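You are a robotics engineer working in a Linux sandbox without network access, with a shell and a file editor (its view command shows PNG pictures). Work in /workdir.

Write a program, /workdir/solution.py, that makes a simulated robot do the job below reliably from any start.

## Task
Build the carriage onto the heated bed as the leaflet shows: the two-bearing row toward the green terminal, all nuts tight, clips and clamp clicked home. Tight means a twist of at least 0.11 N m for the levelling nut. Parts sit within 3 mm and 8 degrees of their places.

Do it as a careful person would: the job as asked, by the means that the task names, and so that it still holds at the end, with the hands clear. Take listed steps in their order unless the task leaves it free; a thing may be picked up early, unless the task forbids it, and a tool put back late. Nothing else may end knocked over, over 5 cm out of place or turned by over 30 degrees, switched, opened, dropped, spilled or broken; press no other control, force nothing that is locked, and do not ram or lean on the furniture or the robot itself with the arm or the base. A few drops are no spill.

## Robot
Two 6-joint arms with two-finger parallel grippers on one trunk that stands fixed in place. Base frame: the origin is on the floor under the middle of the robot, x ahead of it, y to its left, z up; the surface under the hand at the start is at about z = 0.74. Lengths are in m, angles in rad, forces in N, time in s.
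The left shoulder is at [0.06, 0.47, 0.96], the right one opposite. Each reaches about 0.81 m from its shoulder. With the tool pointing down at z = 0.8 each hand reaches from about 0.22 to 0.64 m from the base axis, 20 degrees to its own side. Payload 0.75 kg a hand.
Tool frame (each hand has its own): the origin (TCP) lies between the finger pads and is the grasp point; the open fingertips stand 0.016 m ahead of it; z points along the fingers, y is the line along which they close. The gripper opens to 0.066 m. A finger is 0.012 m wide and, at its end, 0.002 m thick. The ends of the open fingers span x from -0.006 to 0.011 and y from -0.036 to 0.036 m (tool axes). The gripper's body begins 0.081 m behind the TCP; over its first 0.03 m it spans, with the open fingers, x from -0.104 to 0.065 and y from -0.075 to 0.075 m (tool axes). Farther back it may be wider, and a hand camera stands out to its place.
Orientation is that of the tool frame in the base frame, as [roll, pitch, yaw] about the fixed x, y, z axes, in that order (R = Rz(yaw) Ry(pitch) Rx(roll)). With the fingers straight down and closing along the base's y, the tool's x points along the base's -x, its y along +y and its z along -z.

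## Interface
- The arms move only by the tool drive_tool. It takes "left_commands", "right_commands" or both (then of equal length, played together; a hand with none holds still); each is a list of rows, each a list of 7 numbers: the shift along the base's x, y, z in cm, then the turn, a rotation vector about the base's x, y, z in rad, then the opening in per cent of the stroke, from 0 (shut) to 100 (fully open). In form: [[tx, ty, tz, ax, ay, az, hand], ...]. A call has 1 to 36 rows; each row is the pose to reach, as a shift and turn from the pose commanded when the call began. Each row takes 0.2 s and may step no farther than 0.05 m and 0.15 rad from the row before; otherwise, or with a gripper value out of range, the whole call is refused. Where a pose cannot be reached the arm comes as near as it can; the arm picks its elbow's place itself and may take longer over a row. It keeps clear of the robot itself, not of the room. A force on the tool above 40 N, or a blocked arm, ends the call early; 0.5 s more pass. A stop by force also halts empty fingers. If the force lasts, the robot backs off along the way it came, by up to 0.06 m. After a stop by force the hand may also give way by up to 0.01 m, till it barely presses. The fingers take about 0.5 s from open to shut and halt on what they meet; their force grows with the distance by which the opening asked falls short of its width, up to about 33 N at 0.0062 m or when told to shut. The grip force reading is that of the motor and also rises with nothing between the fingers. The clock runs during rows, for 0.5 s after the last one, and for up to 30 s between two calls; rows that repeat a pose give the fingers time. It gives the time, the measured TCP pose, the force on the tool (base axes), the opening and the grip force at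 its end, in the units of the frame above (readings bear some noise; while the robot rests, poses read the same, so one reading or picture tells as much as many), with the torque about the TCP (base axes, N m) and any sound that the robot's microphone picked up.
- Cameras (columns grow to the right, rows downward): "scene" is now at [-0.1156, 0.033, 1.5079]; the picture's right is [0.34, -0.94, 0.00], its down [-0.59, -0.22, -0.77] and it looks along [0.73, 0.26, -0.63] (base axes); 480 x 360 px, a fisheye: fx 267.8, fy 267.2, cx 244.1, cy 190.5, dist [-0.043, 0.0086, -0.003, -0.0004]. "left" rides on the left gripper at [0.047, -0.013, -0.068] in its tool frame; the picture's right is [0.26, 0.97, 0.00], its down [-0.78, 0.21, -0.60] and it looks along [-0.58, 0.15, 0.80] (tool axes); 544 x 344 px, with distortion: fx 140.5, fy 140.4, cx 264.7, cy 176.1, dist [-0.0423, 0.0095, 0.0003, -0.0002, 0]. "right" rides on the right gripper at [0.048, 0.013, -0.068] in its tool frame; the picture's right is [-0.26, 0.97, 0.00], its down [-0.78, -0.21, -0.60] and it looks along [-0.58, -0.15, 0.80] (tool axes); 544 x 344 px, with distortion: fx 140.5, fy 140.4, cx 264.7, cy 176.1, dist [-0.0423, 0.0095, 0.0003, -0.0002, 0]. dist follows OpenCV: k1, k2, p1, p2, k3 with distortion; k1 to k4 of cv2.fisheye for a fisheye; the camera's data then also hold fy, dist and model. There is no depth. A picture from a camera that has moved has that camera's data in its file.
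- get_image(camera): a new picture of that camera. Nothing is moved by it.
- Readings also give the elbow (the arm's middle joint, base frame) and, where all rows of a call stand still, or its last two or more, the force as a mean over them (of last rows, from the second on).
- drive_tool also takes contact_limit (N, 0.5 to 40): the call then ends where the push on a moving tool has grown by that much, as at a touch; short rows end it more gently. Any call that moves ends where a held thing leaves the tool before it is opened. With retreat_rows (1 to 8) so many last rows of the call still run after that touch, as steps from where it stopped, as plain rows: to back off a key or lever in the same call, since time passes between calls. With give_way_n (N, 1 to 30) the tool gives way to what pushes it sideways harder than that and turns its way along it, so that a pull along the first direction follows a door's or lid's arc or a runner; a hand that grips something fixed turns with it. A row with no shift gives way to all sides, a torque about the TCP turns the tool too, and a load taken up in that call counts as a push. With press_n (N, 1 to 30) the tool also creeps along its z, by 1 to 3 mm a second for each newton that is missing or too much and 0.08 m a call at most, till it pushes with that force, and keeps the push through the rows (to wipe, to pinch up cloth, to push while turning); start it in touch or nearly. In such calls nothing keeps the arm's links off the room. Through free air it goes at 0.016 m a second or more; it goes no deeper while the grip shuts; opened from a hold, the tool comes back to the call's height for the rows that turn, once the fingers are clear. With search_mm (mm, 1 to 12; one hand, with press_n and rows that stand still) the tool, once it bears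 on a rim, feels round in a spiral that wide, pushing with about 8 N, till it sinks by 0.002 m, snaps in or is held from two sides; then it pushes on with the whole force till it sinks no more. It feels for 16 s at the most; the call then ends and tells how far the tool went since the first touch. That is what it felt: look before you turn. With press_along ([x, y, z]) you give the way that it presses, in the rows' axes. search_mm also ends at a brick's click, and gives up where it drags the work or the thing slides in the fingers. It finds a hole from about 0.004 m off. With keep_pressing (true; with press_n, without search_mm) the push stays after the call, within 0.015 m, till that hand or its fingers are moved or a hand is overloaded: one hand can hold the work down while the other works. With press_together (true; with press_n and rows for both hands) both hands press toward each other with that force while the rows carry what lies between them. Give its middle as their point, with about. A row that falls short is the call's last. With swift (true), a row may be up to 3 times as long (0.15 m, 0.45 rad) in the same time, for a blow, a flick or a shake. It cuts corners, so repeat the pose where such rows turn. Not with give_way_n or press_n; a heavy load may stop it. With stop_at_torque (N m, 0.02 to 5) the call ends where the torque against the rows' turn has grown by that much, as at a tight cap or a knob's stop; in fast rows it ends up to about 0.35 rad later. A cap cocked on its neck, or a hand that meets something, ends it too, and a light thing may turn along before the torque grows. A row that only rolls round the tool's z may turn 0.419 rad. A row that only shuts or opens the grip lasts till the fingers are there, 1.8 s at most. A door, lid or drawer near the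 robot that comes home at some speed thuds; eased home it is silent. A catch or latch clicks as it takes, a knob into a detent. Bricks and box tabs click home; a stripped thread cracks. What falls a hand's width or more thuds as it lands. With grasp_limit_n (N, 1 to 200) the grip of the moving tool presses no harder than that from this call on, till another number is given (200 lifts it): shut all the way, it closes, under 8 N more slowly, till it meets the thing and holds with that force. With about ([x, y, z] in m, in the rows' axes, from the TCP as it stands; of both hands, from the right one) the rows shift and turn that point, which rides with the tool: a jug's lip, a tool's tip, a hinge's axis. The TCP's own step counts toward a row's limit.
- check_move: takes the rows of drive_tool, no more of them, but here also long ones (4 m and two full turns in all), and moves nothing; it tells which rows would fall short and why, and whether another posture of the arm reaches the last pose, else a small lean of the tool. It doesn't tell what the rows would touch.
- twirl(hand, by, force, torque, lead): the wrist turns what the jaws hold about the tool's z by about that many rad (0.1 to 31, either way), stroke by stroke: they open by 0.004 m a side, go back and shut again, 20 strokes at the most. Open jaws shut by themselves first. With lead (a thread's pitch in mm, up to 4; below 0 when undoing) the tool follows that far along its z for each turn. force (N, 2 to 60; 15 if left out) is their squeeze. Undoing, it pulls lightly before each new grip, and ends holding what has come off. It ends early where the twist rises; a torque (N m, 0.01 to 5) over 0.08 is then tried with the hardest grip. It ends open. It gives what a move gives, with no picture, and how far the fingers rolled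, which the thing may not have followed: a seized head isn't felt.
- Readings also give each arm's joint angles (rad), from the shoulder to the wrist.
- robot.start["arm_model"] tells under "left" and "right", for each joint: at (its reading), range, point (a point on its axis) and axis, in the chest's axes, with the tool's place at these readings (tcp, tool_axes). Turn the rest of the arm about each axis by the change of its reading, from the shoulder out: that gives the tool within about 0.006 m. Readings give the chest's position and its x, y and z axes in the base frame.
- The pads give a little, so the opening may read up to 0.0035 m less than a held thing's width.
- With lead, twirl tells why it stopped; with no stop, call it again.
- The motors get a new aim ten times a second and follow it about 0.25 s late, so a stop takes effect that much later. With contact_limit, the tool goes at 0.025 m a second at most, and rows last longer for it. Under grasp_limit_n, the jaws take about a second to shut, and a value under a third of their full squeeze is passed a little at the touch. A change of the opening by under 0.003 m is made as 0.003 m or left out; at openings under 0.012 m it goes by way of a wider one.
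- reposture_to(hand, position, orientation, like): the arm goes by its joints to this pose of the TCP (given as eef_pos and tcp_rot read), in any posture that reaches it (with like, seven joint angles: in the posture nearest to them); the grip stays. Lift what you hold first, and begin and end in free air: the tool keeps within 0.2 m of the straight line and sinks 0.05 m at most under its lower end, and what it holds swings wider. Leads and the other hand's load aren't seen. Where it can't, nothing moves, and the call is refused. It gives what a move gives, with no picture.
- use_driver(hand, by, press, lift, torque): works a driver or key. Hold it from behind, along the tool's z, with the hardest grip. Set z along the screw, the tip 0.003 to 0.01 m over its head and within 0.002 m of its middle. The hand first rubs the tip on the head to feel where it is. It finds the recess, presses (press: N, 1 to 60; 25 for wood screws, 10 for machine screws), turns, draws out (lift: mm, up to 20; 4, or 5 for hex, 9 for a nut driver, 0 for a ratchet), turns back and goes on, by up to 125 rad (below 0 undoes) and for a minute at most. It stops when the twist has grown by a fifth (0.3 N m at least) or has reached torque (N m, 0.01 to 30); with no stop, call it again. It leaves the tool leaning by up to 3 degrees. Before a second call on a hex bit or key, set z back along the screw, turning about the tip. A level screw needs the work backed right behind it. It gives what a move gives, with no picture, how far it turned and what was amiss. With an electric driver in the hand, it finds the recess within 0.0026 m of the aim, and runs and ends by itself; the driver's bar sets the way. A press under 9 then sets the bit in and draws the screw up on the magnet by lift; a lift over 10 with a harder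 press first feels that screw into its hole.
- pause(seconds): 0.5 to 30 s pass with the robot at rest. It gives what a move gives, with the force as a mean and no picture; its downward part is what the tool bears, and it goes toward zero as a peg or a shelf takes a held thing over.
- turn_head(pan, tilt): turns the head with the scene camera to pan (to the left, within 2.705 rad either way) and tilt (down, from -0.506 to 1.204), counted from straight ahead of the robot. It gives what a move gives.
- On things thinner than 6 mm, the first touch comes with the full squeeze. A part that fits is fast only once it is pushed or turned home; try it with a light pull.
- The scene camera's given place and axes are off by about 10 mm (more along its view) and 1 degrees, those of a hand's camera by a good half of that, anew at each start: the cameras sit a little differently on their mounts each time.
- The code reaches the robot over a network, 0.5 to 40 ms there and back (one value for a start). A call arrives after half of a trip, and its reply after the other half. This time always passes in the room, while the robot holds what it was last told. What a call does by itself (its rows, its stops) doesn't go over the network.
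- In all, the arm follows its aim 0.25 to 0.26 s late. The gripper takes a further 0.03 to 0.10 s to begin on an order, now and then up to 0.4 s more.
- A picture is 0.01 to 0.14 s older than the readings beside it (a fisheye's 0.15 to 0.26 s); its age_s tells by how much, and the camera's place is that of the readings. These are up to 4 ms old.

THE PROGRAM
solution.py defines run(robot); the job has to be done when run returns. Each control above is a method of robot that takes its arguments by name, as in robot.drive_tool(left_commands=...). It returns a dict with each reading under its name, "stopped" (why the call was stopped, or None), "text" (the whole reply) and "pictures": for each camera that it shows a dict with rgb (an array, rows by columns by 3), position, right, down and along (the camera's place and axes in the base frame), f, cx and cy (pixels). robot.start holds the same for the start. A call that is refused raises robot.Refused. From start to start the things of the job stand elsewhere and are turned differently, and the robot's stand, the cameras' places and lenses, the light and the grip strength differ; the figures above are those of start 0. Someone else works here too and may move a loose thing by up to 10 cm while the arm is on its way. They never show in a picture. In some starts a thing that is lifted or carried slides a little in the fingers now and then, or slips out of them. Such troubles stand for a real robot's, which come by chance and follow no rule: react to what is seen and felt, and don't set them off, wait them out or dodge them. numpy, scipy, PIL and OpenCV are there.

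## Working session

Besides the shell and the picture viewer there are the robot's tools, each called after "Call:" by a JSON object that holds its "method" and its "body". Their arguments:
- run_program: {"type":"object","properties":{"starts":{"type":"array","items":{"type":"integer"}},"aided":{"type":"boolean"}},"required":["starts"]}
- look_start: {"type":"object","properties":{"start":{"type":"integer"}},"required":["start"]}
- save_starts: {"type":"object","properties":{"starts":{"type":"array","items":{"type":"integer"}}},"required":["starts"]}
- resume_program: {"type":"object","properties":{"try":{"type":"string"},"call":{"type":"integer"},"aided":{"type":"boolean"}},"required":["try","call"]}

Start 0 reads:
clock: 0.0
left_eef_pos: [0.3401, 0.0937, 1.0016]
left_tcp_rot: [3.122, -0.014, 3.138]
left_ft_force: [-0.3, -0.1, 0.1]
left_ft_torque: [0.0, 0.05, 0.03]
left_width: 0.0659
left_grasp_force: 0.2
left_joint angles: [0.93, 0.412, 0.0, 1.192, 0.0, 1.562, 0.927]
left_elbow: [0.164, 0.3301, 1.2111]
right_eef_pos: [0.3306, -0.2559, 1.0774]
right_tcp_rot: [-3.129, -0.016, -3.138]
right_ft_force: [0.0, -0.4, -0.2]
right_ft_torque: [-0.04, 0.0, 0.02]
right_width: 0.0659
right_grasp_force: 0.2
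right_joint angles: [0.668, -0.035, 0.0, 1.553, 0.002, 1.642, 0.665]
right_elbow: [0.0992, -0.439, 1.262]
chest position: [-0.0001, 0.0001, 0.9603]
chest axes: [[1.0, 0.0004, 0.0], [-0.0004, 1.0, 0.0], [0.0, 0.0, 1.0]]
head pan, tilt: [0.347, 0.684]
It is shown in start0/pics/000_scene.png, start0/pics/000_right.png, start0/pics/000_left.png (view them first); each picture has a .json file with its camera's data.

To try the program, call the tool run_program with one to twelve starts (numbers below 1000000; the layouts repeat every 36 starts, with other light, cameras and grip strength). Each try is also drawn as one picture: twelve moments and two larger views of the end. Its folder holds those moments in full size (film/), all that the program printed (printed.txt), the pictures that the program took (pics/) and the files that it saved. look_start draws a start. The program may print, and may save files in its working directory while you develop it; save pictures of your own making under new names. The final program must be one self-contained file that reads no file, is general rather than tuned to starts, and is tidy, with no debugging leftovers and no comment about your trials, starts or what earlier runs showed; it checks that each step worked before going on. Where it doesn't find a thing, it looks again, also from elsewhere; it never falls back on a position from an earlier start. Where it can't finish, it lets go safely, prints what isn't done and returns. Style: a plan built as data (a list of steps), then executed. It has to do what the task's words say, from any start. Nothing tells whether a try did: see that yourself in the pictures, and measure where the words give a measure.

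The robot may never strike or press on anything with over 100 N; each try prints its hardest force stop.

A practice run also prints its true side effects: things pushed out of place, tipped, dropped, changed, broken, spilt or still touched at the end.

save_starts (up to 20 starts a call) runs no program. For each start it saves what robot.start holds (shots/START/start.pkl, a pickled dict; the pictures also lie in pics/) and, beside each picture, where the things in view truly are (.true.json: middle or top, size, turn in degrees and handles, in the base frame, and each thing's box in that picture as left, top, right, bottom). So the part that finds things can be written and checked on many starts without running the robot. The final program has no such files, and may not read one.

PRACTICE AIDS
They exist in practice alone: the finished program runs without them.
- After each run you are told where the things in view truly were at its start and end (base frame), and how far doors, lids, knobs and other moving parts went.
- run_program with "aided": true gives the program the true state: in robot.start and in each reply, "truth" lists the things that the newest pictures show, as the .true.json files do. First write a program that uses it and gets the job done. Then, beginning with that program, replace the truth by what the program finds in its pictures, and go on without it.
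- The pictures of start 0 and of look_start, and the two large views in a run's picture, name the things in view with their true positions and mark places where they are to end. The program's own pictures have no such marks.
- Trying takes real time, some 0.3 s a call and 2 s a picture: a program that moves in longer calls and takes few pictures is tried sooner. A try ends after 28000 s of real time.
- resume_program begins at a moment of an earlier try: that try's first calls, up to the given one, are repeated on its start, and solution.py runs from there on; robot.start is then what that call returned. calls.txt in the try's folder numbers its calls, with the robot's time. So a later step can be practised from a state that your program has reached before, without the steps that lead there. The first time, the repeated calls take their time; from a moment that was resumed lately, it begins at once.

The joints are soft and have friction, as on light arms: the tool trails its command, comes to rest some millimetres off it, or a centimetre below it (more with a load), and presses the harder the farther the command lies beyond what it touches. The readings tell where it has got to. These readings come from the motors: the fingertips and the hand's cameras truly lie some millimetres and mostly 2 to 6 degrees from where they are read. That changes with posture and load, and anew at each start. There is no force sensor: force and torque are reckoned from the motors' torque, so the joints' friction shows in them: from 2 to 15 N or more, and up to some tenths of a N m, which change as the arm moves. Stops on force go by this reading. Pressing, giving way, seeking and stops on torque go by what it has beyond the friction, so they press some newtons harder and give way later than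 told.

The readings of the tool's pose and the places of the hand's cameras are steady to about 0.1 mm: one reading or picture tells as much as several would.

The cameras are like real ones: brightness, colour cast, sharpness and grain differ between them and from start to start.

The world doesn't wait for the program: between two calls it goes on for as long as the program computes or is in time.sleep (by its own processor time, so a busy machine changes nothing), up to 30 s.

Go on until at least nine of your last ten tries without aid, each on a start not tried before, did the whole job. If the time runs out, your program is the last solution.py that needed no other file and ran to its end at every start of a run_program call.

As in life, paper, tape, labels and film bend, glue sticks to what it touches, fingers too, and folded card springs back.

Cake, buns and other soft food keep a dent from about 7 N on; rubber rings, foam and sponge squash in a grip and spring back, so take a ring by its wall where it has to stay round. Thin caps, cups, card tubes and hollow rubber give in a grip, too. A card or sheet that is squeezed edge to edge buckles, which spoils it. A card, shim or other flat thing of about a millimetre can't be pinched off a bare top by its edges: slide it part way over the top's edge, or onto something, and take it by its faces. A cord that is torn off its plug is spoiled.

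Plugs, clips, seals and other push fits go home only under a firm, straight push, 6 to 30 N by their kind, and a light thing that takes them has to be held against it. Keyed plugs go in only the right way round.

```bash
cd /workdir; ls -laR . | head -60; cat start0/pics/*.json; nproc; free -g; python3 -c "import cv2, numpy, scipy; print(cv2.__version__, numpy.__version__, scipy.__version__)"; python3 --version; pip list 2>/dev/null | head -60
```

```text
.:
total 16
drwxr-xr-x  4 agent agent 4096 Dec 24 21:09 .
drwxr-xr-x 22 root  root  4096 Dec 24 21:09 ..
drwxr-xr-x  2 agent agent 4096 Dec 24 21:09 pics
drwxr-xr-x  3 agent agent 4096 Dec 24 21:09 start0

./pics:
total 8
drwxr-xr-x 2 agent agent 4096 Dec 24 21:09 .
drwxr-xr-x 4 agent agent 4096 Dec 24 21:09 ..

./start0:
total 12
drwxr-xr-x 3 agent agent 4096 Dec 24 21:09 .
drwxr-xr-x 4 agent agent 4096 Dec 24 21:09 ..
drwxr-xr-x 2 agent agent 4096 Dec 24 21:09 pics

./start0/pics:
total 896
drwxr-xr-x 2 agent agent   4096 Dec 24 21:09 .
drwxr-xr-x 3 agent agent   4096 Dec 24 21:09 ..
-rw-r--r-- 1 agent agent    275 Jan  1  1970 000_left.json
-rw-r--r-- 1 agent agent 319780 Jan  1  1970 000_left.png
-rw-r--r-- 1 agent agent    278 Jan  1  1970 000_right.json
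-rw-r--r-- 1 agent agent 289199 Jan  1  1970 000_right.png
-rw-r--r-- 1 agent agent    273 Jan  1  1970 000_scene.json
-rw-r--r-- 1 agent agent 279631 Jan  1  1970 000_scene.png
{"position": [0.2944, 0.0803, 1.0696], "right": [-0.2523, 0.9674, 0.0236], "down": [0.785, 0.1904, 0.5895], "along": [0.5658, 0.1672, -0.8075], "f": 140.5, "cx": 264.7, "cy": 176.1, "fy": 140.4, "dist": [-0.0423, 0.0095, 0.0003, -0.0002, 0], "model": "radial", "age_s": 0.04}{"position": [0.285, -0.2426, 1.1457], "right": [0.2532, 0.9674, -0.0142], "down": [0.7857, -0.197, 0.5864], "along": [0.5645, -0.1596, -0.8099], "f": 140.5, "cx": 264.7, "cy": 176.1, "fy": 140.4, "dist": [-0.0423, 0.0095, 0.0003, -0.0002, 0], "model": "radial", "age_s": 0.026}{"position": [-0.1156, 0.033, 1.5079], "right": [0.3408, -0.9401, 0.0], "down": [-0.5945, -0.2155, -0.7747], "along": [0.7283, 0.264, -0.6324], "f": 267.8, "cx": 244.1, "cy": 190.5, "fy": 267.2, "dist": [-0.043, 0.0086, -0.003, -0.0004], "model": "fisheye", "age_s": 0.224}2
               total        used        free      shared  buff/cache   available
Mem:               3           0           3           0           0           3
Swap:              0           0           0
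4.12.0 2.3.5 1.16.1
Python 3.13.15
```

View /workdir/start0/pics/000_scene.png

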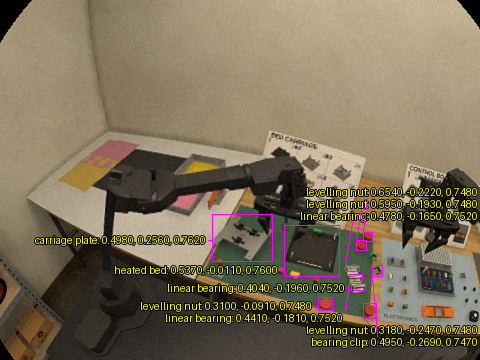

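View /workdir/start0/pics/000_left.png

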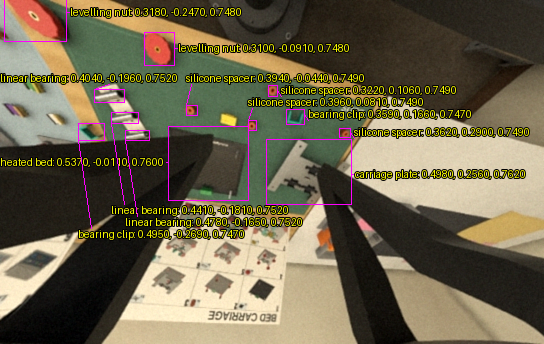

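View /workdir/start0/pics/000_right.png

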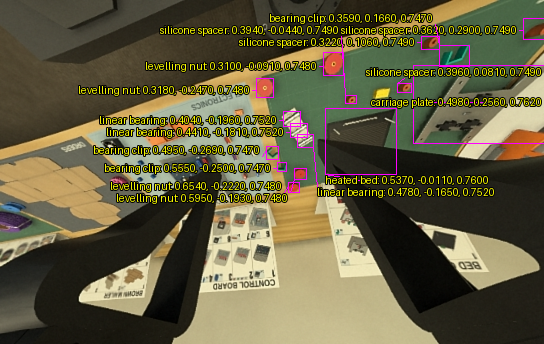

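Call:
{"method": "save_starts", "body": {"starts": [0,1,2,3,4,5,6,7,8,9,10,11,12,13,14,15,16,17]}}

```text
shots/0: start.pkl, pics/000_scene.true.json, pics/000_right.true.json, pics/000_left.true.json
shots/1: start.pkl, pics/000_scene.true.json, pics/000_right.true.json, pics/000_left.true.json
shots/2: start.pkl, pics/000_scene.true.json, pics/000_right.true.json, pics/000_left.true.json
shots/3: start.pkl, pics/000_scene.true.json, pics/000_right.true.json, pics/000_left.true.json
shots/4: start.pkl, pics/000_scene.true.json, pics/000_right.true.json, pics/000_left.true.json
shots/5: start.pkl, pics/000_scene.true.json, pics/000_right.true.json, pics/000_left.true.json
shots/6: start.pkl, pics/000_scene.true.json, pics/000_right.true.json, pics/000_left.true.json
shots/7: start.pkl, pics/000_scene.true.json, pics/000_right.true.json, pics/000_left.true.json
shots/8: start.pkl, pics/000_scene.true.json, pics/000_right.true.json, pics/000_left.true.json
shots/9: start.pkl, pics/000_scene.true.json, pics/000_right.true.json, pics/000_left.true.json
shots/10: start.pkl, pics/000_scene.true.json, pics/000_right.true.json, pics/000_left.true.json
shots/11: start.pkl, pics/000_scene.true.json, pics/000_right.true.json, pics/000_left.true.json
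shots/12: start.pkl, pics/000_scene.true.json, pics/000_right.true.json, pics/000_left.true.json
shots/13: start.pkl, pics/000_scene.true.json, pics/000_right.true.json, pics/000_left.true.json
shots/14: start.pkl, pics/000_scene.true.json, pics/000_right.true.json, pics/000_left.true.json
shots/15: start.pkl, pics/000_scene.true.json, pics/000_right.true.json, pics/000_left.true.json
shots/16: start.pkl, pics/000_scene.true.json, pics/000_right.true.json, pics/000_left.true.json
shots/17: start.pkl, pics/000_scene.true.json, pics/000_right.true.json, pics/000_left.true.json
```

Call:
{"method": "look_start", "body": {"start": 1}}

```text
clock: 0.0
left_eef_pos: [0.3746, 0.1843, 0.9902]
left_tcp_rot: [3.127, -0.016, 3.138]
left_ft_force: [-0.1, 0.9, 0.2]
left_ft_torque: [-0.05, 0.03, 0.02]
left_width: 0.066
left_grasp_force: 0.0
left_joint angles: [0.737, 0.253, 0.0, 1.471, 0.0, 1.44, 0.733]
left_elbow: [0.158, 0.3811, 1.2362]
right_eef_pos: [0.3782, -0.1747, 0.9823]
right_tcp_rot: [-3.127, -0.017, -3.136]
right_ft_force: [0.4, -0.6, 0.9]
right_ft_torque: [0.01, -0.01, 0.0]
right_width: 0.066
right_grasp_force: 0.0
right_joint angles: [0.747, 0.288, 0.0, 1.447, 0.002, 1.429, 0.742]
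right_elbow: [0.164, -0.373, 1.2311]
chest position: [0.0, -0.0, 0.96]
chest axes: [[1.0, 0.0, 0.0], [0.0, 1.0, 0.0], [0.0, 0.0, 1.0]]
head pan, tilt: [0.367, 1.087]
pictures: runs/002_start1/pics/000_scene.png, runs/002_start1/pics/000_right.png, runs/002_start1/pics/000_left.png
```

```bash
cd /workdir; ls -R shots/0 runs; cat shots/0/pics/000_scene.true.json; echo; python3 -c "
import pickle
d=pickle.load(open('shots/0/start.pkl','rb'))
for k,v in d.items():
    if k=='pictures':
        for c,p in v.items(): print(c,{a:(b if a!='rgb' else b.shape) for a,b in p.items()})
    else: print(k,':',v)
"
```

```text
runs:
002_start1

runs/002_start1:
pics

runs/002_start1/pics:
000_left.json
000_left.png
000_right.json
000_right.png
000_scene.json
000_scene.png

shots/0:
pics
start.pkl

shots/0/pics:
000_left.json
000_left.png
000_left.true.json
000_right.json
000_right.png
000_right.true.json
000_scene.json
000_scene.png
000_scene.true.json
{"time_s": 0.0, "things": [{"name": "heated bed", "centre": [0.537, -0.011, 0.76], "size": [0.18, 0.18, 0.04], "yaw": -91.0, "tilt": 0, "foot_top_z": [0.74, 0.78], "box": [284, 225, 339, 276]}, {"name": "carriage plate", "centre": [0.498, 0.256, 0.762], "size": [0.166, 0.166, 0.016], "yaw": -101.0, "tilt": 0, "foot_top_z": [0.754, 0.77], "box": [212, 214, 272, 261]}, {"name": "silicone spacer", "centre": [0.322, 0.106, 0.749], "size": [0.015, 0.015, 0.018], "yaw": -26.0, "tilt": 0, "foot_top_z": [0.74, 0.758]}, {"name": "silicone spacer", "centre": [0.396, 0.081, 0.749], "size": [0.015, 0.015, 0.018], "yaw": -180.0, "tilt": 0, "foot_top_z": [0.74, 0.758]}, {"name": "silicone spacer", "centre": [0.394, -0.044, 0.749], "size": [0.015, 0.015, 0.018], "yaw": 157.0, "tilt": 0, "foot_top_z": [0.74, 0.758]}, {"name": "silicone spacer", "centre":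 [0.362, 0.29, 0.749], "size": [0.015, 0.015, 0.018], "yaw": 53.0, "tilt": 0, "foot_top_z": [0.74, 0.758]}, {"name": "linear bearing", "centre": [0.404, -0.196, 0.752], "size": [0.015, 0.015, 0.045], "yaw": -158.0, "tilt": 90, "foot_top_z": [0.745, 0.76], "box": [351, 283, 365, 290]}, {"name": "linear bearing", "centre": [0.441, -0.181, 0.752], "size": [0.015, 0.015, 0.045], "yaw": -158.0, "tilt": 90, "foot_top_z": [0.745, 0.76], "box": [349, 274, 362, 281]}, {"name": "linear bearing", "centre": [0.478, -0.165, 0.752], "size": [0.015, 0.015, 0.045], "yaw": -158.0, "tilt": 90, "foot_top_z": [0.745, 0.76], "box": [345, 265, 359, 271]}, {"name": "levelling nut", "centre": [0.31, -0.091, 0.748], "size": [0.039, 0.039, 0.017], "yaw": -40.0, "tilt": 0, "foot_top_z": [0.74, 0.757], "box": [318, 297, 332, 310]}, {"name": "levelling nut", "centre": [0.318, -0.247, 0.748], "size": [0.039, 0.039, 0.017], "yaw": 1.0, "tilt": 0, "foot_top_z": [0.74, 0.757], "box": [363, 303, 376, 318]}, {"name": "levelling nut", "centre": [0.595, -0.193, 0.748], "size": [0.039, 0.039, 0.017], "yaw": 178.0, "tilt": 0, "foot_top_z": [0.74, 0.757], "box": [356, 240, 366, 250]}, {"name": "levelling nut", "centre": [0.654, -0.222, 0.748], "size": [0.039, 0.039, 0.017], "yaw": -15.0, "tilt": 0, "foot_top_z": [0.74, 0.757], "box": [363, 232, 372, 241]}, {"name": "bearing clip", "centre": [0.359, 0.166, 0.747], "size": [0.014, 0.029, 0.024], "yaw": 5.0, "tilt": 90, "foot_top_z": [0.74, 0.754]}, {"name": "bearing clip", "centre": [0.495, -0.269, 0.747], "size": [0.014, 0.029, 0.024], "yaw": -59.0, "tilt": 90, "foot_top_z": [0.74, 0.754], "box": [372, 265, 382, 276]}, {"name": "bearing clip", "centre": [0.555, -0.25, 0.747], "size": [0.014, 0.029, 0.024], "yaw": -18.0, "tilt": 90, "foot_top_z": [0.74, 0.754]}]}
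stopped : None
text : clock: 0.0
left_eef_pos: [0.3401, 0.0937, 1.0016]
left_tcp_rot: [3.122, -0.014, 3.138]
left_ft_force: [-0.3, -0.1, 0.1]
left_ft_torque: [0.0, 0.05, 0.03]
left_width: 0.0659
left_grasp_force: 0.2
left_joint angles: [0.93, 0.412, 0.0, 1.192, 0.0, 1.562, 0.927]
left_elbow: [0.164, 0.3301, 1.2111]
right_eef_pos: [0.3306, -0.2559, 1.0774]
right_tcp_rot: [-3.129, -0.016, -3.138]
right_ft_force: [0.0, -0.4, -0.2]
right_ft_torque: [-0.04, 0.0, 0.02]
right_width: 0.0659
right_grasp_force: 0.2
right_joint angles: [0.668, -0.035, 0.0, 1.553, 0.002, 1.642, 0.665]
right_elbow: [0.0992, -0.439, 1.262]
chest position: [-0.0001, 0.0001, 0.9603]
chest axes: [[1.0, 0.0004, 0.0], [-0.0004, 1.0, 0.0], [0.0, 0.0, 1.0]]
head pan, tilt: [0.347, 0.684]
clock : 0.0
left_eef_pos : [0.3401, 0.0937, 1.0016]
left_tcp_rot : [3.122, -0.014, 3.138]
left_ft_force : [-0.3, -0.1, 0.1]
left_ft_torque : [0.0, 0.05, 0.03]
left_width : 0.0659
left_grasp_force : 0.2
left_joint angles : [0.93, 0.412, 0.0, 1.192, 0.0, 1.562, 0.927]
left_elbow : [0.164, 0.3301, 1.2111]
right_eef_pos : [0.3306, -0.2559, 1.0774]
right_tcp_rot : [-3.129, -0.016, -3.138]
right_ft_force : [0.0, -0.4, -0.2]
right_ft_torque : [-0.04, 0.0, 0.02]
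right_width : 0.0659
right_grasp_force : 0.2
right_joint angles : [0.668, -0.035, 0.0, 1.553, 0.002, 1.642, 0.665]
right_elbow : [0.0992, -0.439, 1.262]
chest position : [-0.0001, 0.0001, 0.9603]
chest axes : [[1.0, 0.0004, 0.0], [-0.0004, 1.0, 0.0], [0.0, 0.0, 1.0]]
head pan, tilt : [0.347, 0.684]
scene {'position': array([-0.1156,  0.033 ,  1.5079]), 'right': array([ 0.3408, -0.9401,  0.    ]), 'down': array([-0.5945, -0.2155, -0.7747]), 'along': array([ 0.7283,  0.264 , -0.6324]), 'f': 267.8, 'cx': 244.1, 'cy': 190.5, 'fy': 267.2, 'dist': array([-0.043 ,  0.0086, -0.003 , -0.0004]), 'model': 'fisheye', 'age_s': 0.224, 'rgb': (360, 480, 3)}
right {'position': array([ 0.285 , -0.2426,  1.1457]), 'right': array([ 0.2532,  0.9674, -0.0142]), 'down': array([ 0.7857, -0.197 ,  0.5864]), 'along': array([ 0.5645, -0.1596, -0.8099]), 'f': 140.5, 'cx': 264.7, 'cy': 176.1, 'fy': 140.4, 'dist': array([-0.0423,  0.0095,  0.0003, -0.0002,  0.    ]), 'model': 'radial', 'age_s': 0.026, 'rgb': (344, 544, 3)}
left {'position': array([0.2944, 0.0803, 1.0696]), 'right': array([-0.2523,  0.9674,  0.0236]), 'down': array([0.785 , 0.1904, 0.5895]), 'along': array([ 0.5658,  0.1672, -0.8075]), 'f': 140.5, 'cx': 264.7, 'cy': 176.1, 'fy': 140.4, 'dist': array([-0.0423,  0.0095,  0.0003, -0.0002,  0.    ]), 'model': 'radial', 'age_s': 0.04, 'rgb': (344, 544, 3)}
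arm_model : {'left': {'at': [0.93061, 0.4112, 0.0, 1.19241, 0.00035, 1.56277, 0.9266], 'range': [[-3.05433, 3.05433], [-1.81514, 1.22173], [0.0, 0.0], [0.03491, 3.10669], [-3.05433, 3.05433], [-1.8326, 2.19911], [-3.05433, 3.05433]], 'point': [[0.06, 0.47, -0.048], [0.06, 0.47, 0.0], [0.06, 0.47, 0.0], [0.1642, 0.3301, 0.2512], [0.2836, 0.1697, 0.2447], [0.3433, 0.0896, 0.2414], [0.3417, 0.0916, 0.1367]], 'axis': [[0.0, 0.0, -1.0], [0.802, 0.5973, 0.0], [0.0, 0.0, 0.0], [0.802, 0.5973, 0.0], [-0.597, 0.8016, 0.0328], [0.802, 0.5973, -0.0003], [0.015, -0.0197, 0.9997]], 'slides': [False, False, False, False, False, False, False], 'tcp': [0.3404, 0.0935, 0.0417], 'tool_axes': [[-0.9999, 0.0031, 0.0143], [0.0033, 0.9998, 0.0197], [-0.0142, 0.0197, -0.9997]]}, 'right': {'at': [0.66846, -0.03403, 0.0, 1.55369, 0.00087, 1.64218, 0.66462], 'range': [[-3.05433, 3.05433], [-1.81514, 1.22173], [0.0, 0.0], [0.03491, 3.10669], [-3.05433, 3.05433], [-1.8326, 2.19911], [-3.05433, 3.05433]], 'point': [[0.06, -0.47, -0.0481], [0.06, -0.47, 0.0], [0.06, -0.47, 0.0], [0.0987, -0.4394, 0.3019], [0.2554, -0.3157, 0.3121], [0.3338, -0.2538, 0.3172], [0.3321, -0.255, 0.2125]], 'axis': [[0.0, 0.0, 1.0], [-0.6197, 0.7848, 0.0], [0.0, 0.0, 0.0], [-0.6197, 0.7848, 0.0], [0.7838, 0.6189, 0.0511], [-0.6198, 0.7848, 0.0009], [-0.0164, -0.0118, -0.9998]], 'slides': [False, False, False, False, False, False, False], 'tcp': [0.3306, -0.2561, 0.1175], 'tool_axes': [[-0.9999, -0.0029, 0.0156], [-0.0031, 0.9999, -0.0118], [-0.0156, -0.0118, -0.9998]]}}
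```

View /workdir/runs/002_start1/pics/000_scene.png

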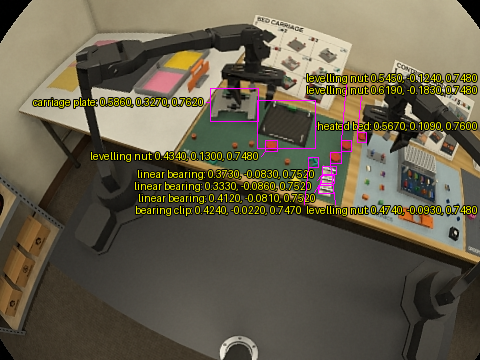

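```bash
cd /workdir; cat > tl.py <<'E'
import json,sys,glob
def things(s):
    out={}
    for c in ['scene','left','right']:
        for t in json.load(open(f'shots/{s}/pics/000_{c}.true.json'))['things']:
            out[(t['name'],tuple(t['centre']))]=t
    return sorted(out.values(),key=lambda t:t['name'])
if __name__=='__main__':
    for s in sys.argv[1:]:
        print('start',s)
        for t in things(s):
            print('  ',{k:v for k,v in t.items() if k!='box'})
E
python3 tl.py 0 1 2; python3 -c "
from PIL import Image
import pickle
for s in [0,1]:
  d=pickle.load(open(f'shots/{s}/start.pkl','rb'))
  for c in ['scene','left','right']:
    im=Image.fromarray(d['pictures'][c]['rgb']); im.resize((im.width*3,im.height*3),Image.LANCZOS).save(f'/tmp/s{s}_{c}.png')
"
```

```text
start 0
   {'name': 'bearing clip', 'centre': [0.359, 0.166, 0.747], 'size': [0.014, 0.029, 0.024], 'yaw': 5.0, 'tilt': 90, 'foot_top_z': [0.74, 0.754]}
   {'name': 'bearing clip', 'centre': [0.495, -0.269, 0.747], 'size': [0.014, 0.029, 0.024], 'yaw': -59.0, 'tilt': 90, 'foot_top_z': [0.74, 0.754]}
   {'name': 'bearing clip', 'centre': [0.555, -0.25, 0.747], 'size': [0.014, 0.029, 0.024], 'yaw': -18.0, 'tilt': 90, 'foot_top_z': [0.74, 0.754]}
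   {'name': 'carriage plate', 'centre': [0.498, 0.256, 0.762], 'size': [0.166, 0.166, 0.016], 'yaw': -101.0, 'tilt': 0, 'foot_top_z': [0.754, 0.77]}
   {'name': 'heated bed', 'centre': [0.537, -0.011, 0.76], 'size': [0.18, 0.18, 0.04], 'yaw': -91.0, 'tilt': 0, 'foot_top_z': [0.74, 0.78]}
   {'name': 'levelling nut', 'centre': [0.31, -0.091, 0.748], 'size': [0.039, 0.039, 0.017], 'yaw': -40.0, 'tilt': 0, 'foot_top_z': [0.74, 0.757]}
   {'name': 'levelling nut', 'centre': [0.318, -0.247, 0.748], 'size': [0.039, 0.039, 0.017], 'yaw': 1.0, 'tilt': 0, 'foot_top_z': [0.74, 0.757]}
   {'name': 'levelling nut', 'centre': [0.595, -0.193, 0.748], 'size': [0.039, 0.039, 0.017], 'yaw': 178.0, 'tilt': 0, 'foot_top_z': [0.74, 0.757]}
   {'name': 'levelling nut', 'centre': [0.654, -0.222, 0.748], 'size': [0.039, 0.039, 0.017], 'yaw': -15.0, 'tilt': 0, 'foot_top_z': [0.74, 0.757]}
   {'name': 'linear bearing', 'centre': [0.404, -0.196, 0.752], 'size': [0.015, 0.015, 0.045], 'yaw': -158.0, 'tilt': 90, 'foot_top_z': [0.745, 0.76]}
   {'name': 'linear bearing', 'centre': [0.441, -0.181, 0.752], 'size': [0.015, 0.015, 0.045], 'yaw': -158.0, 'tilt': 90, 'foot_top_z': [0.745, 0.76]}
   {'name': 'linear bearing', 'centre': [0.478, -0.165, 0.752], 'size': [0.015, 0.015, 0.045], 'yaw': -158.0, 'tilt': 90, 'foot_top_z': [0.745, 0.76]}
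   {'name': 'silicone spacer', 'centre': [0.322, 0.106, 0.749], 'size': [0.015, 0.015, 0.018], 'yaw': -26.0, 'tilt': 0, 'foot_top_z': [0.74, 0.758]}
   {'name': 'silicone spacer', 'centre': [0.396, 0.081, 0.749], 'size': [0.015, 0.015, 0.018], 'yaw': -180.0, 'tilt': 0, 'foot_top_z': [0.74, 0.758]}
   {'name': 'silicone spacer', 'centre': [0.394, -0.044, 0.749], 'size': [0.015, 0.015, 0.018], 'yaw': 157.0, 'tilt': 0, 'foot_top_z': [0.74, 0.758]}
   {'name': 'silicone spacer', 'centre': [0.362, 0.29, 0.749], 'size': [0.015, 0.015, 0.018], 'yaw': 53.0, 'tilt': 0, 'foot_top_z': [0.74, 0.758]}
start 1
   {'name': 'bearing clip', 'centre': [0.308, 0.296, 0.747], 'size': [0.014, 0.029, 0.024], 'yaw': 166.0, 'tilt': 90, 'foot_top_z': [0.74, 0.754]}
   {'name': 'bearing clip', 'centre': [0.651, -0.119, 0.747], 'size': [0.014, 0.029, 0.024], 'yaw': -5.0, 'tilt': 90, 'foot_top_z': [0.74, 0.754]}
   {'name': 'bearing clip', 'centre': [0.424, -0.022, 0.747], 'size': [0.014, 0.029, 0.024], 'yaw': -44.0, 'tilt': 90, 'foot_top_z': [0.74, 0.754]}
   {'name': 'carriage plate', 'centre': [0.586, 0.327, 0.762], 'size': [0.166, 0.166, 0.016], 'yaw': -75.0, 'tilt': 0, 'foot_top_z': [0.754, 0.77]}
   {'name': 'heated bed', 'centre': [0.567, 0.109, 0.76], 'size': [0.18, 0.18, 0.04], 'yaw': -89.0, 'tilt': 0, 'foot_top_z': [0.74, 0.78]}
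   {'name': 'levelling nut', 'centre': [0.474, -0.093, 0.748], 'size': [0.039, 0.039, 0.017], 'yaw': 44.0, 'tilt': 0, 'foot_top_z': [0.74, 0.757]}
   {'name': 'levelling nut', 'centre': [0.434, 0.13, 0.748], 'size': [0.039, 0.039, 0.017], 'yaw': -63.0, 'tilt': 0, 'foot_top_z': [0.74, 0.757]}
   {'name': 'levelling nut', 'centre': [0.619, -0.183, 0.748], 'size': [0.039, 0.039, 0.017], 'yaw': 122.0, 'tilt': 0, 'foot_top_z': [0.74, 0.757]}
   {'name': 'levelling nut', 'centre': [0.545, -0.124, 0.748], 'size': [0.039, 0.039, 0.017], 'yaw': -117.0, 'tilt': 0, 'foot_top_z': [0.74, 0.757]}
   {'name': 'linear bearing', 'centre': [0.333, -0.086, 0.752], 'size': [0.015, 0.015, 0.045], 'yaw': -176.0, 'tilt': 90, 'foot_top_z': [0.745, 0.76]}
   {'name': 'linear bearing', 'centre': [0.373, -0.083, 0.752], 'size': [0.015, 0.015, 0.045], 'yaw': -176.0, 'tilt': 90, 'foot_top_z': [0.745, 0.76]}
   {'name': 'linear bearing', 'centre': [0.412, -0.081, 0.752], 'size': [0.015, 0.015, 0.045], 'yaw': -176.0, 'tilt': 90, 'foot_top_z': [0.745, 0.76]}
   {'name': 'silicone spacer', 'centre': [0.389, 0.061, 0.749], 'size': [0.015, 0.015, 0.018], 'yaw': 77.0, 'tilt': 0, 'foot_top_z': [0.74, 0.758]}
   {'name': 'silicone spacer', 'centre': [0.416, 0.197, 0.749], 'size': [0.015, 0.015, 0.018], 'yaw': -77.0, 'tilt': 0, 'foot_top_z': [0.74, 0.758]}
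   {'name': 'silicone spacer', 'centre': [0.388, 0.247, 0.749], 'size': [0.015, 0.015, 0.018], 'yaw': -68.0, 'tilt': 0, 'foot_top_z': [0.74, 0.758]}
   {'name': 'silicone spacer', 'centre': [0.377, 0.4, 0.749], 'size': [0.015, 0.015, 0.018], 'yaw': 97.0, 'tilt': 0, 'foot_top_z': [0.74, 0.758]}
start 2
   {'name': 'bearing clip', 'centre': [0.288, -0.178, 0.747], 'size': [0.014, 0.029, 0.024], 'yaw': -151.0, 'tilt': 90, 'foot_top_z': [0.74, 0.754]}
   {'name': 'bearing clip', 'centre': [0.655, -0.336, 0.747], 'size': [0.014, 0.029, 0.024], 'yaw': 75.0, 'tilt': 90, 'foot_top_z': [0.74, 0.754]}
   {'name': 'belt clamp', 'centre': [0.401, 0.136, 0.746], 'size': [0.03, 0.012, 0.018], 'yaw': -165.0, 'tilt': 90, 'foot_top_z': [0.74, 0.752]}
   {'name': 'carriage plate', 'centre': [0.557, 0.255, 0.762], 'size': [0.166, 0.166, 0.016], 'yaw': -79.0, 'tilt': 0, 'foot_top_z': [0.754, 0.77]}
   {'name': 'heated bed', 'centre': [0.534, 0.03, 0.76], 'size': [0.18, 0.18, 0.04], 'yaw': -83.0, 'tilt': 0, 'foot_top_z': [0.74, 0.78]}
   {'name': 'levelling nut', 'centre': [0.502, -0.132, 0.748], 'size': [0.039, 0.039, 0.017], 'yaw': 163.0, 'tilt': 0, 'foot_top_z': [0.74, 0.757]}
   {'name': 'levelling nut', 'centre': [0.336, -0.244, 0.748], 'size': [0.039, 0.039, 0.017], 'yaw': -58.0, 'tilt': 0, 'foot_top_z': [0.74, 0.757]}
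   {'name': 'levelling nut', 'centre': [0.358, 0.008, 0.748], 'size': [0.039, 0.039, 0.017], 'yaw': 138.0, 'tilt': 0, 'foot_top_z': [0.74, 0.757]}
   {'name': 'levelling nut', 'centre': [0.637, -0.199, 0.748], 'size': [0.039, 0.039, 0.017], 'yaw': 56.0, 'tilt': 0, 'foot_top_z': [0.74, 0.757]}
   {'name': 'linear bearing', 'centre': [0.422, -0.203, 0.752], 'size': [0.015, 0.015, 0.045], 'yaw': 156.0, 'tilt': 90, 'foot_top_z': [0.745, 0.76]}
   {'name': 'linear bearing', 'centre': [0.459, -0.219, 0.752], 'size': [0.015, 0.015, 0.045], 'yaw': 156.0, 'tilt': 90, 'foot_top_z': [0.745, 0.76]}
   {'name': 'linear bearing', 'centre': [0.495, -0.236, 0.752], 'size': [0.015, 0.015, 0.045], 'yaw': 156.0, 'tilt': 90, 'foot_top_z': [0.745, 0.76]}
   {'name': 'silicone spacer', 'centre': [0.322, 0.227, 0.749], 'size': [0.015, 0.015, 0.018], 'yaw': 41.0, 'tilt': 0, 'foot_top_z': [0.74, 0.758]}
   {'name': 'silicone spacer', 'centre': [0.386, 0.289, 0.749], 'size': [0.015, 0.015, 0.018], 'yaw': 116.0, 'tilt': 0, 'foot_top_z': [0.74, 0.758]}
   {'name': 'silicone spacer', 'centre': [0.393, 0.18, 0.749], 'size': [0.015, 0.015, 0.018], 'yaw': 13.0, 'tilt': 0, 'foot_top_z': [0.74, 0.758]}
   {'name': 'silicone spacer', 'centre': [0.31, 0.189, 0.749], 'size': [0.015, 0.015, 0.018], 'yaw': 175.0, 'tilt': 0, 'foot_top_z': [0.74, 0.758]}
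```

View /tmp/s0_left.png

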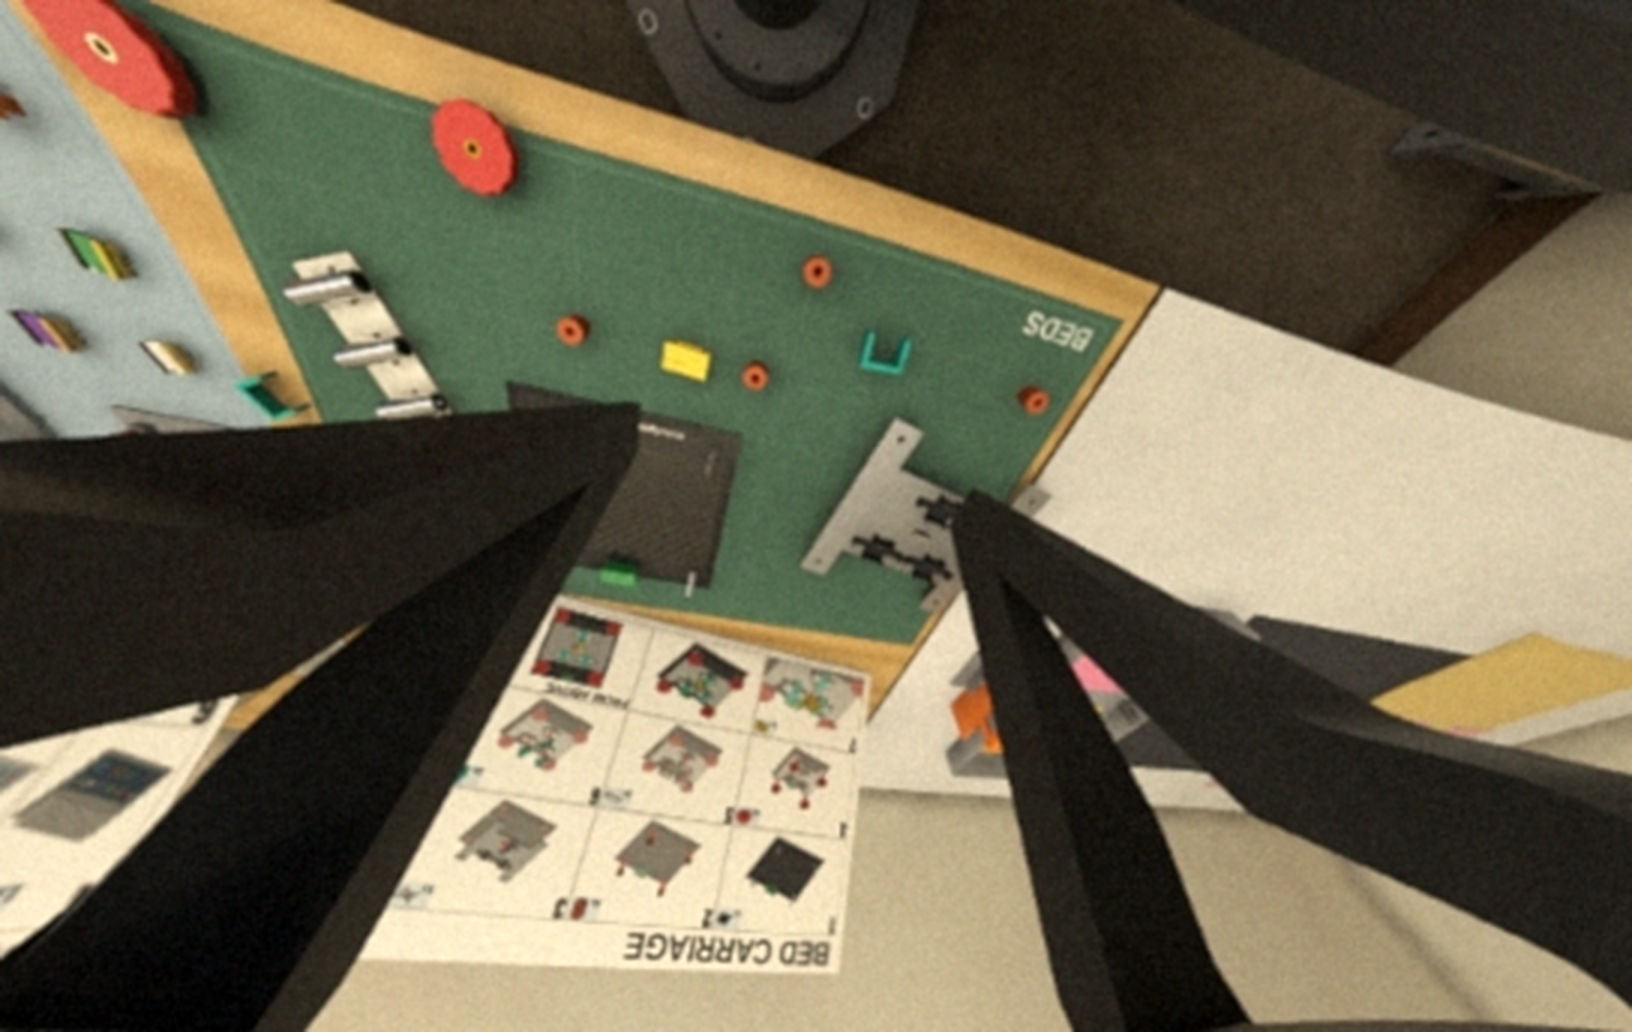

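View /tmp/s1_scene.png

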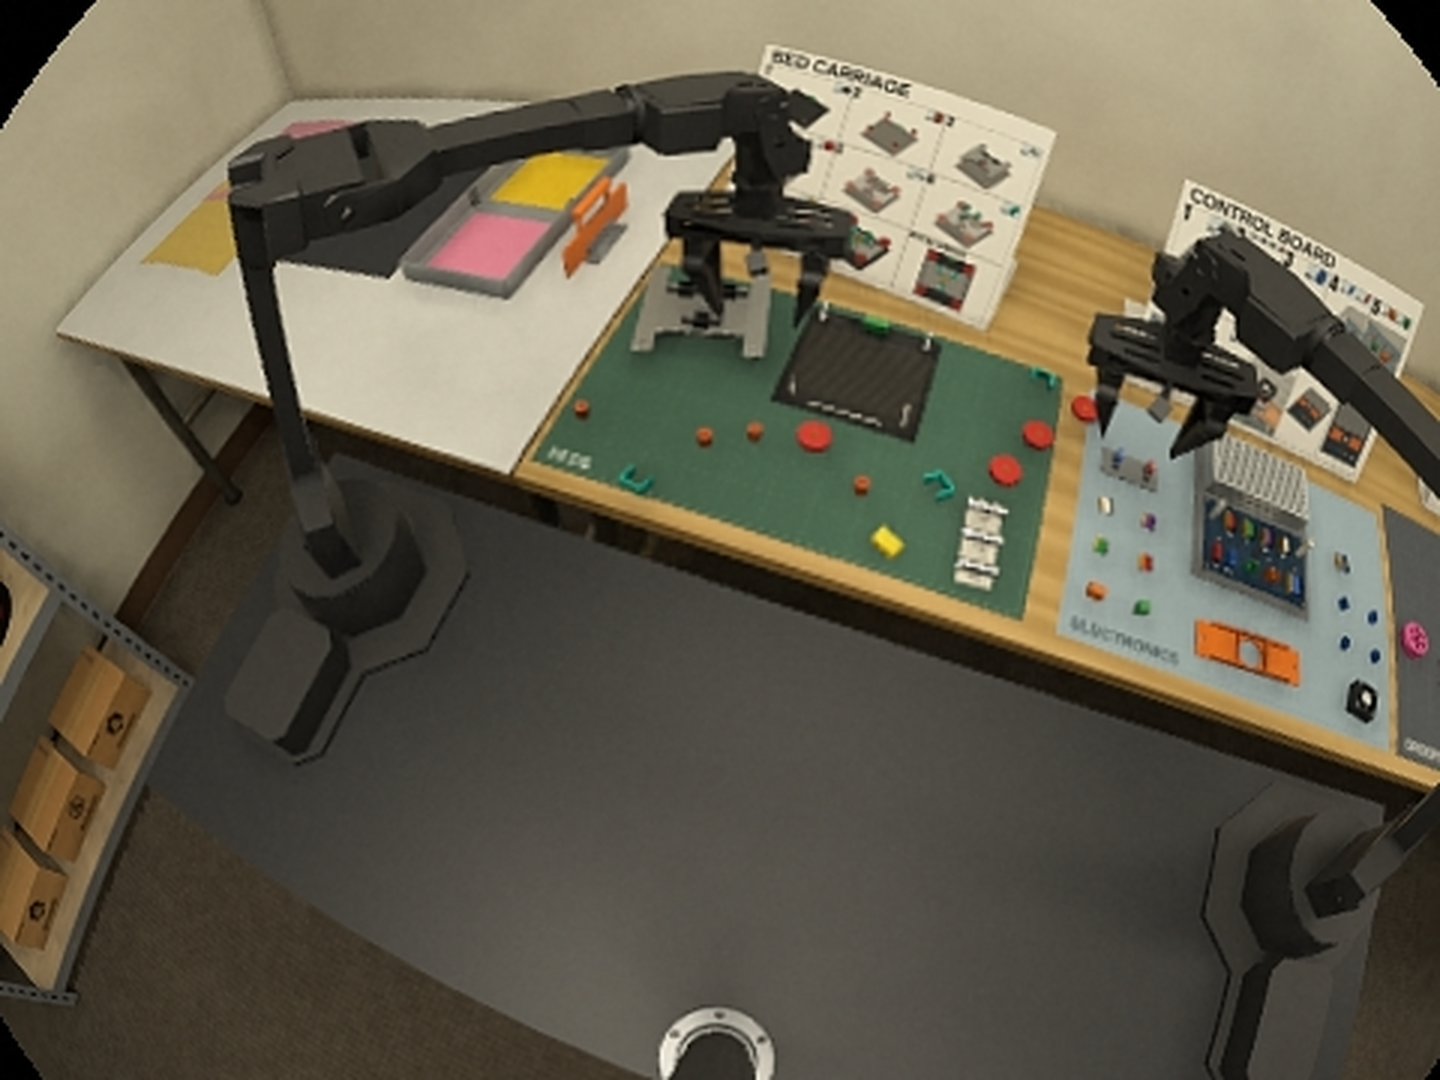

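Call:
{"method": "save_starts", "body": {"starts": [18,19,20,21,22,23,24,25,26,27,28,29,30,31,32,33,34,35]}}

```text
shots/18: start.pkl, pics/000_scene.true.json, pics/000_right.true.json, pics/000_left.true.json
shots/19: start.pkl, pics/000_scene.true.json, pics/000_right.true.json, pics/000_left.true.json
shots/20: start.pkl, pics/000_scene.true.json, pics/000_right.true.json, pics/000_left.true.json
shots/21: start.pkl, pics/000_scene.true.json, pics/000_right.true.json, pics/000_left.true.json
shots/22: start.pkl, pics/000_scene.true.json, pics/000_right.true.json, pics/000_left.true.json
shots/23: start.pkl, pics/000_scene.true.json, pics/000_right.true.json, pics/000_left.true.json
shots/24: start.pkl, pics/000_scene.true.json, pics/000_right.true.json, pics/000_left.true.json
shots/25: start.pkl, pics/000_scene.true.json, pics/000_right.true.json, pics/000_left.true.json
shots/26: start.pkl, pics/000_scene.true.json, pics/000_right.true.json, pics/000_left.true.json
shots/27: start.pkl, pics/000_scene.true.json, pics/000_right.true.json, pics/000_left.true.json
shots/28: start.pkl, pics/000_scene.true.json, pics/000_right.true.json, pics/000_left.true.json
shots/29: start.pkl, pics/000_scene.true.json, pics/000_right.true.json, pics/000_left.true.json
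shots/30: start.pkl, pics/000_scene.true.json, pics/000_right.true.json, pics/000_left.true.json
shots/31: start.pkl, pics/000_scene.true.json, pics/000_right.true.json, pics/000_left.true.json
shots/32: start.pkl, pics/000_scene.true.json, pics/000_right.true.json, pics/000_left.true.json
shots/33: start.pkl, pics/000_scene.true.json, pics/000_right.true.json, pics/000_left.true.json
shots/34: start.pkl, pics/000_scene.true.json, pics/000_right.true.json, pics/000_left.true.json
shots/35: start.pkl, pics/000_scene.true.json, pics/000_right.true.json, pics/000_left.true.json
```

```bash
cd /workdir; python3 -c "import matplotlib" ; cat > lay.py <<'E'
from tl import things
import numpy as np, cv2, collections
S=700
def px(x,y): return (int((0.55-y)*S*0.6+0),int((0.8-x)*S*0.6))
col={'heated bed':(0,0,0),'carriage plate':(128,128,128),'silicone spacer':(0,128,255),'linear bearing':(255,0,0),'levelling nut':(0,0,255),'bearing clip':(160,160,0),'belt clamp':(0,200,220)}
tiles=[]
st=collections.defaultdict(list)
for s in range(36):
    im=np.full((260,440,3),255,np.uint8)
    cv2.line(im,px(0.2,0),px(0.8,0),(200,200,200))
    T=things(s)
    for t in T:
        st[t['name']].append(t['centre']+[t['yaw'],t['tilt']])
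        c=t['centre'];a=np.radians(t['yaw']);sz=t['size']
        if t['tilt']==90:
            w,h=(sz[1],sz[2])
            if t['name']=='belt clamp': w,h=sz[0],sz[2]
        else: w,h=sz[0],sz[1]
        R=np.array([[np.cos(a),-np.sin(a)],[np.sin(a),np.cos(a)]])
        P=[px(*(np.array(c[:2])+R@np.array([i*w/2,j*h/2]))) for i,j in [(1,1),(1,-1),(-1,-1),(-1,1)]]
        cv2.polylines(im,[np.array(P)],True,col[t['name']],1)
    cv2.putText(im,f'{s} n={len(T)}',(3,12),0,0.45,(0,0,0))
    cv2.rectangle(im,(0,0),(439,259),(0,0,0))
    tiles.append(im)
cv2.imwrite('/tmp/lay.png',np.vstack([np.hstack(tiles[i*4:i*4+4]) for i in range(6)]))
for k,v in st.items():
    v=np.array(v); print(k,len(v),v.min(0),v.max(0))
print([ (round(v[3])) for v in st['heated bed']])
print([ (round(v[3])) for v in st['carriage plate']])
print([ (round(v[3])) for v in st['linear bearing']][::3])
print(set(tuple(t.keys()) for s in range(36) for t in things(s)))
E
python3 lay.py
```

```text
bearing clip 102 [   0.262   -0.336    0.747 -179.      90.   ] [  0.704   0.333   0.747 176.     90.   ]
carriage plate 36 [ 4.45e-01  9.20e-02  7.62e-01 -1.10e+02  0.00e+00] [  0.622   0.327   0.762 -69.      0.   ]
heated bed 36 [   0.471   -0.16     0.76  -119.       0.   ] [5.94e-01 1.09e-01 7.60e-01 1.72e+02 0.00e+00]
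levelling nut 144 [   0.283   -0.39     0.748 -178.       0.   ] [7.44e-01 1.66e-01 7.48e-01 1.79e+02 0.00e+00]
linear bearing 108 [   0.268   -0.319    0.752 -179.      90.   ] [ 5.15e-01 -8.10e-02  7.52e-01  1.79e+02  9.00e+01]
silicone spacer 143 [   0.263   -0.309    0.749 -180.       0.   ] [  0.653   0.4     0.749 175.      0.   ]
belt clamp 7 [ 2.78e-01 -9.80e-02  7.46e-01 -1.65e+02  9.00e+01] [  0.401   0.269   0.746 169.     90.   ]
[-91, -89, -83, -90, -90, -92, -101, -94, -91, -93, 172, -88, 1, -92, -82, -89, -90, -92, -91, -90, -78, -89, -91, -88, -14, -119, -90, -88, -87, -89, 88, -93, -100, -95, -90, -89]
[-101, -75, -79, -109, -90, -104, -100, -98, -99, -90, -83, -92, -81, -74, -94, -87, -84, -92, -93, -95, -80, -76, -106, -96, -101, -88, -88, -93, -90, -110, -80, -90, -90, -91, -109, -69]
[-158, -176, 156, 178, -146, -170, -178, 174, -157, 167, -178, -175, 179, 175, -174, -179, 150, -175, -179, 166, 174, -176, 179, 170, 173, 179, 158, 163, -176, 173, 152, -161, 173, -162, -170, 179]
{('name', 'centre', 'size', 'yaw', 'tilt', 'foot_top_z', 'box'), ('name', 'centre', 'size', 'yaw', 'tilt', 'foot_top_z')}Traceback (most recent call last):
  File "<string>", line 1, in <module>
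    import matplotlib
ModuleNotFoundError: No module named 'matplotlib'
```

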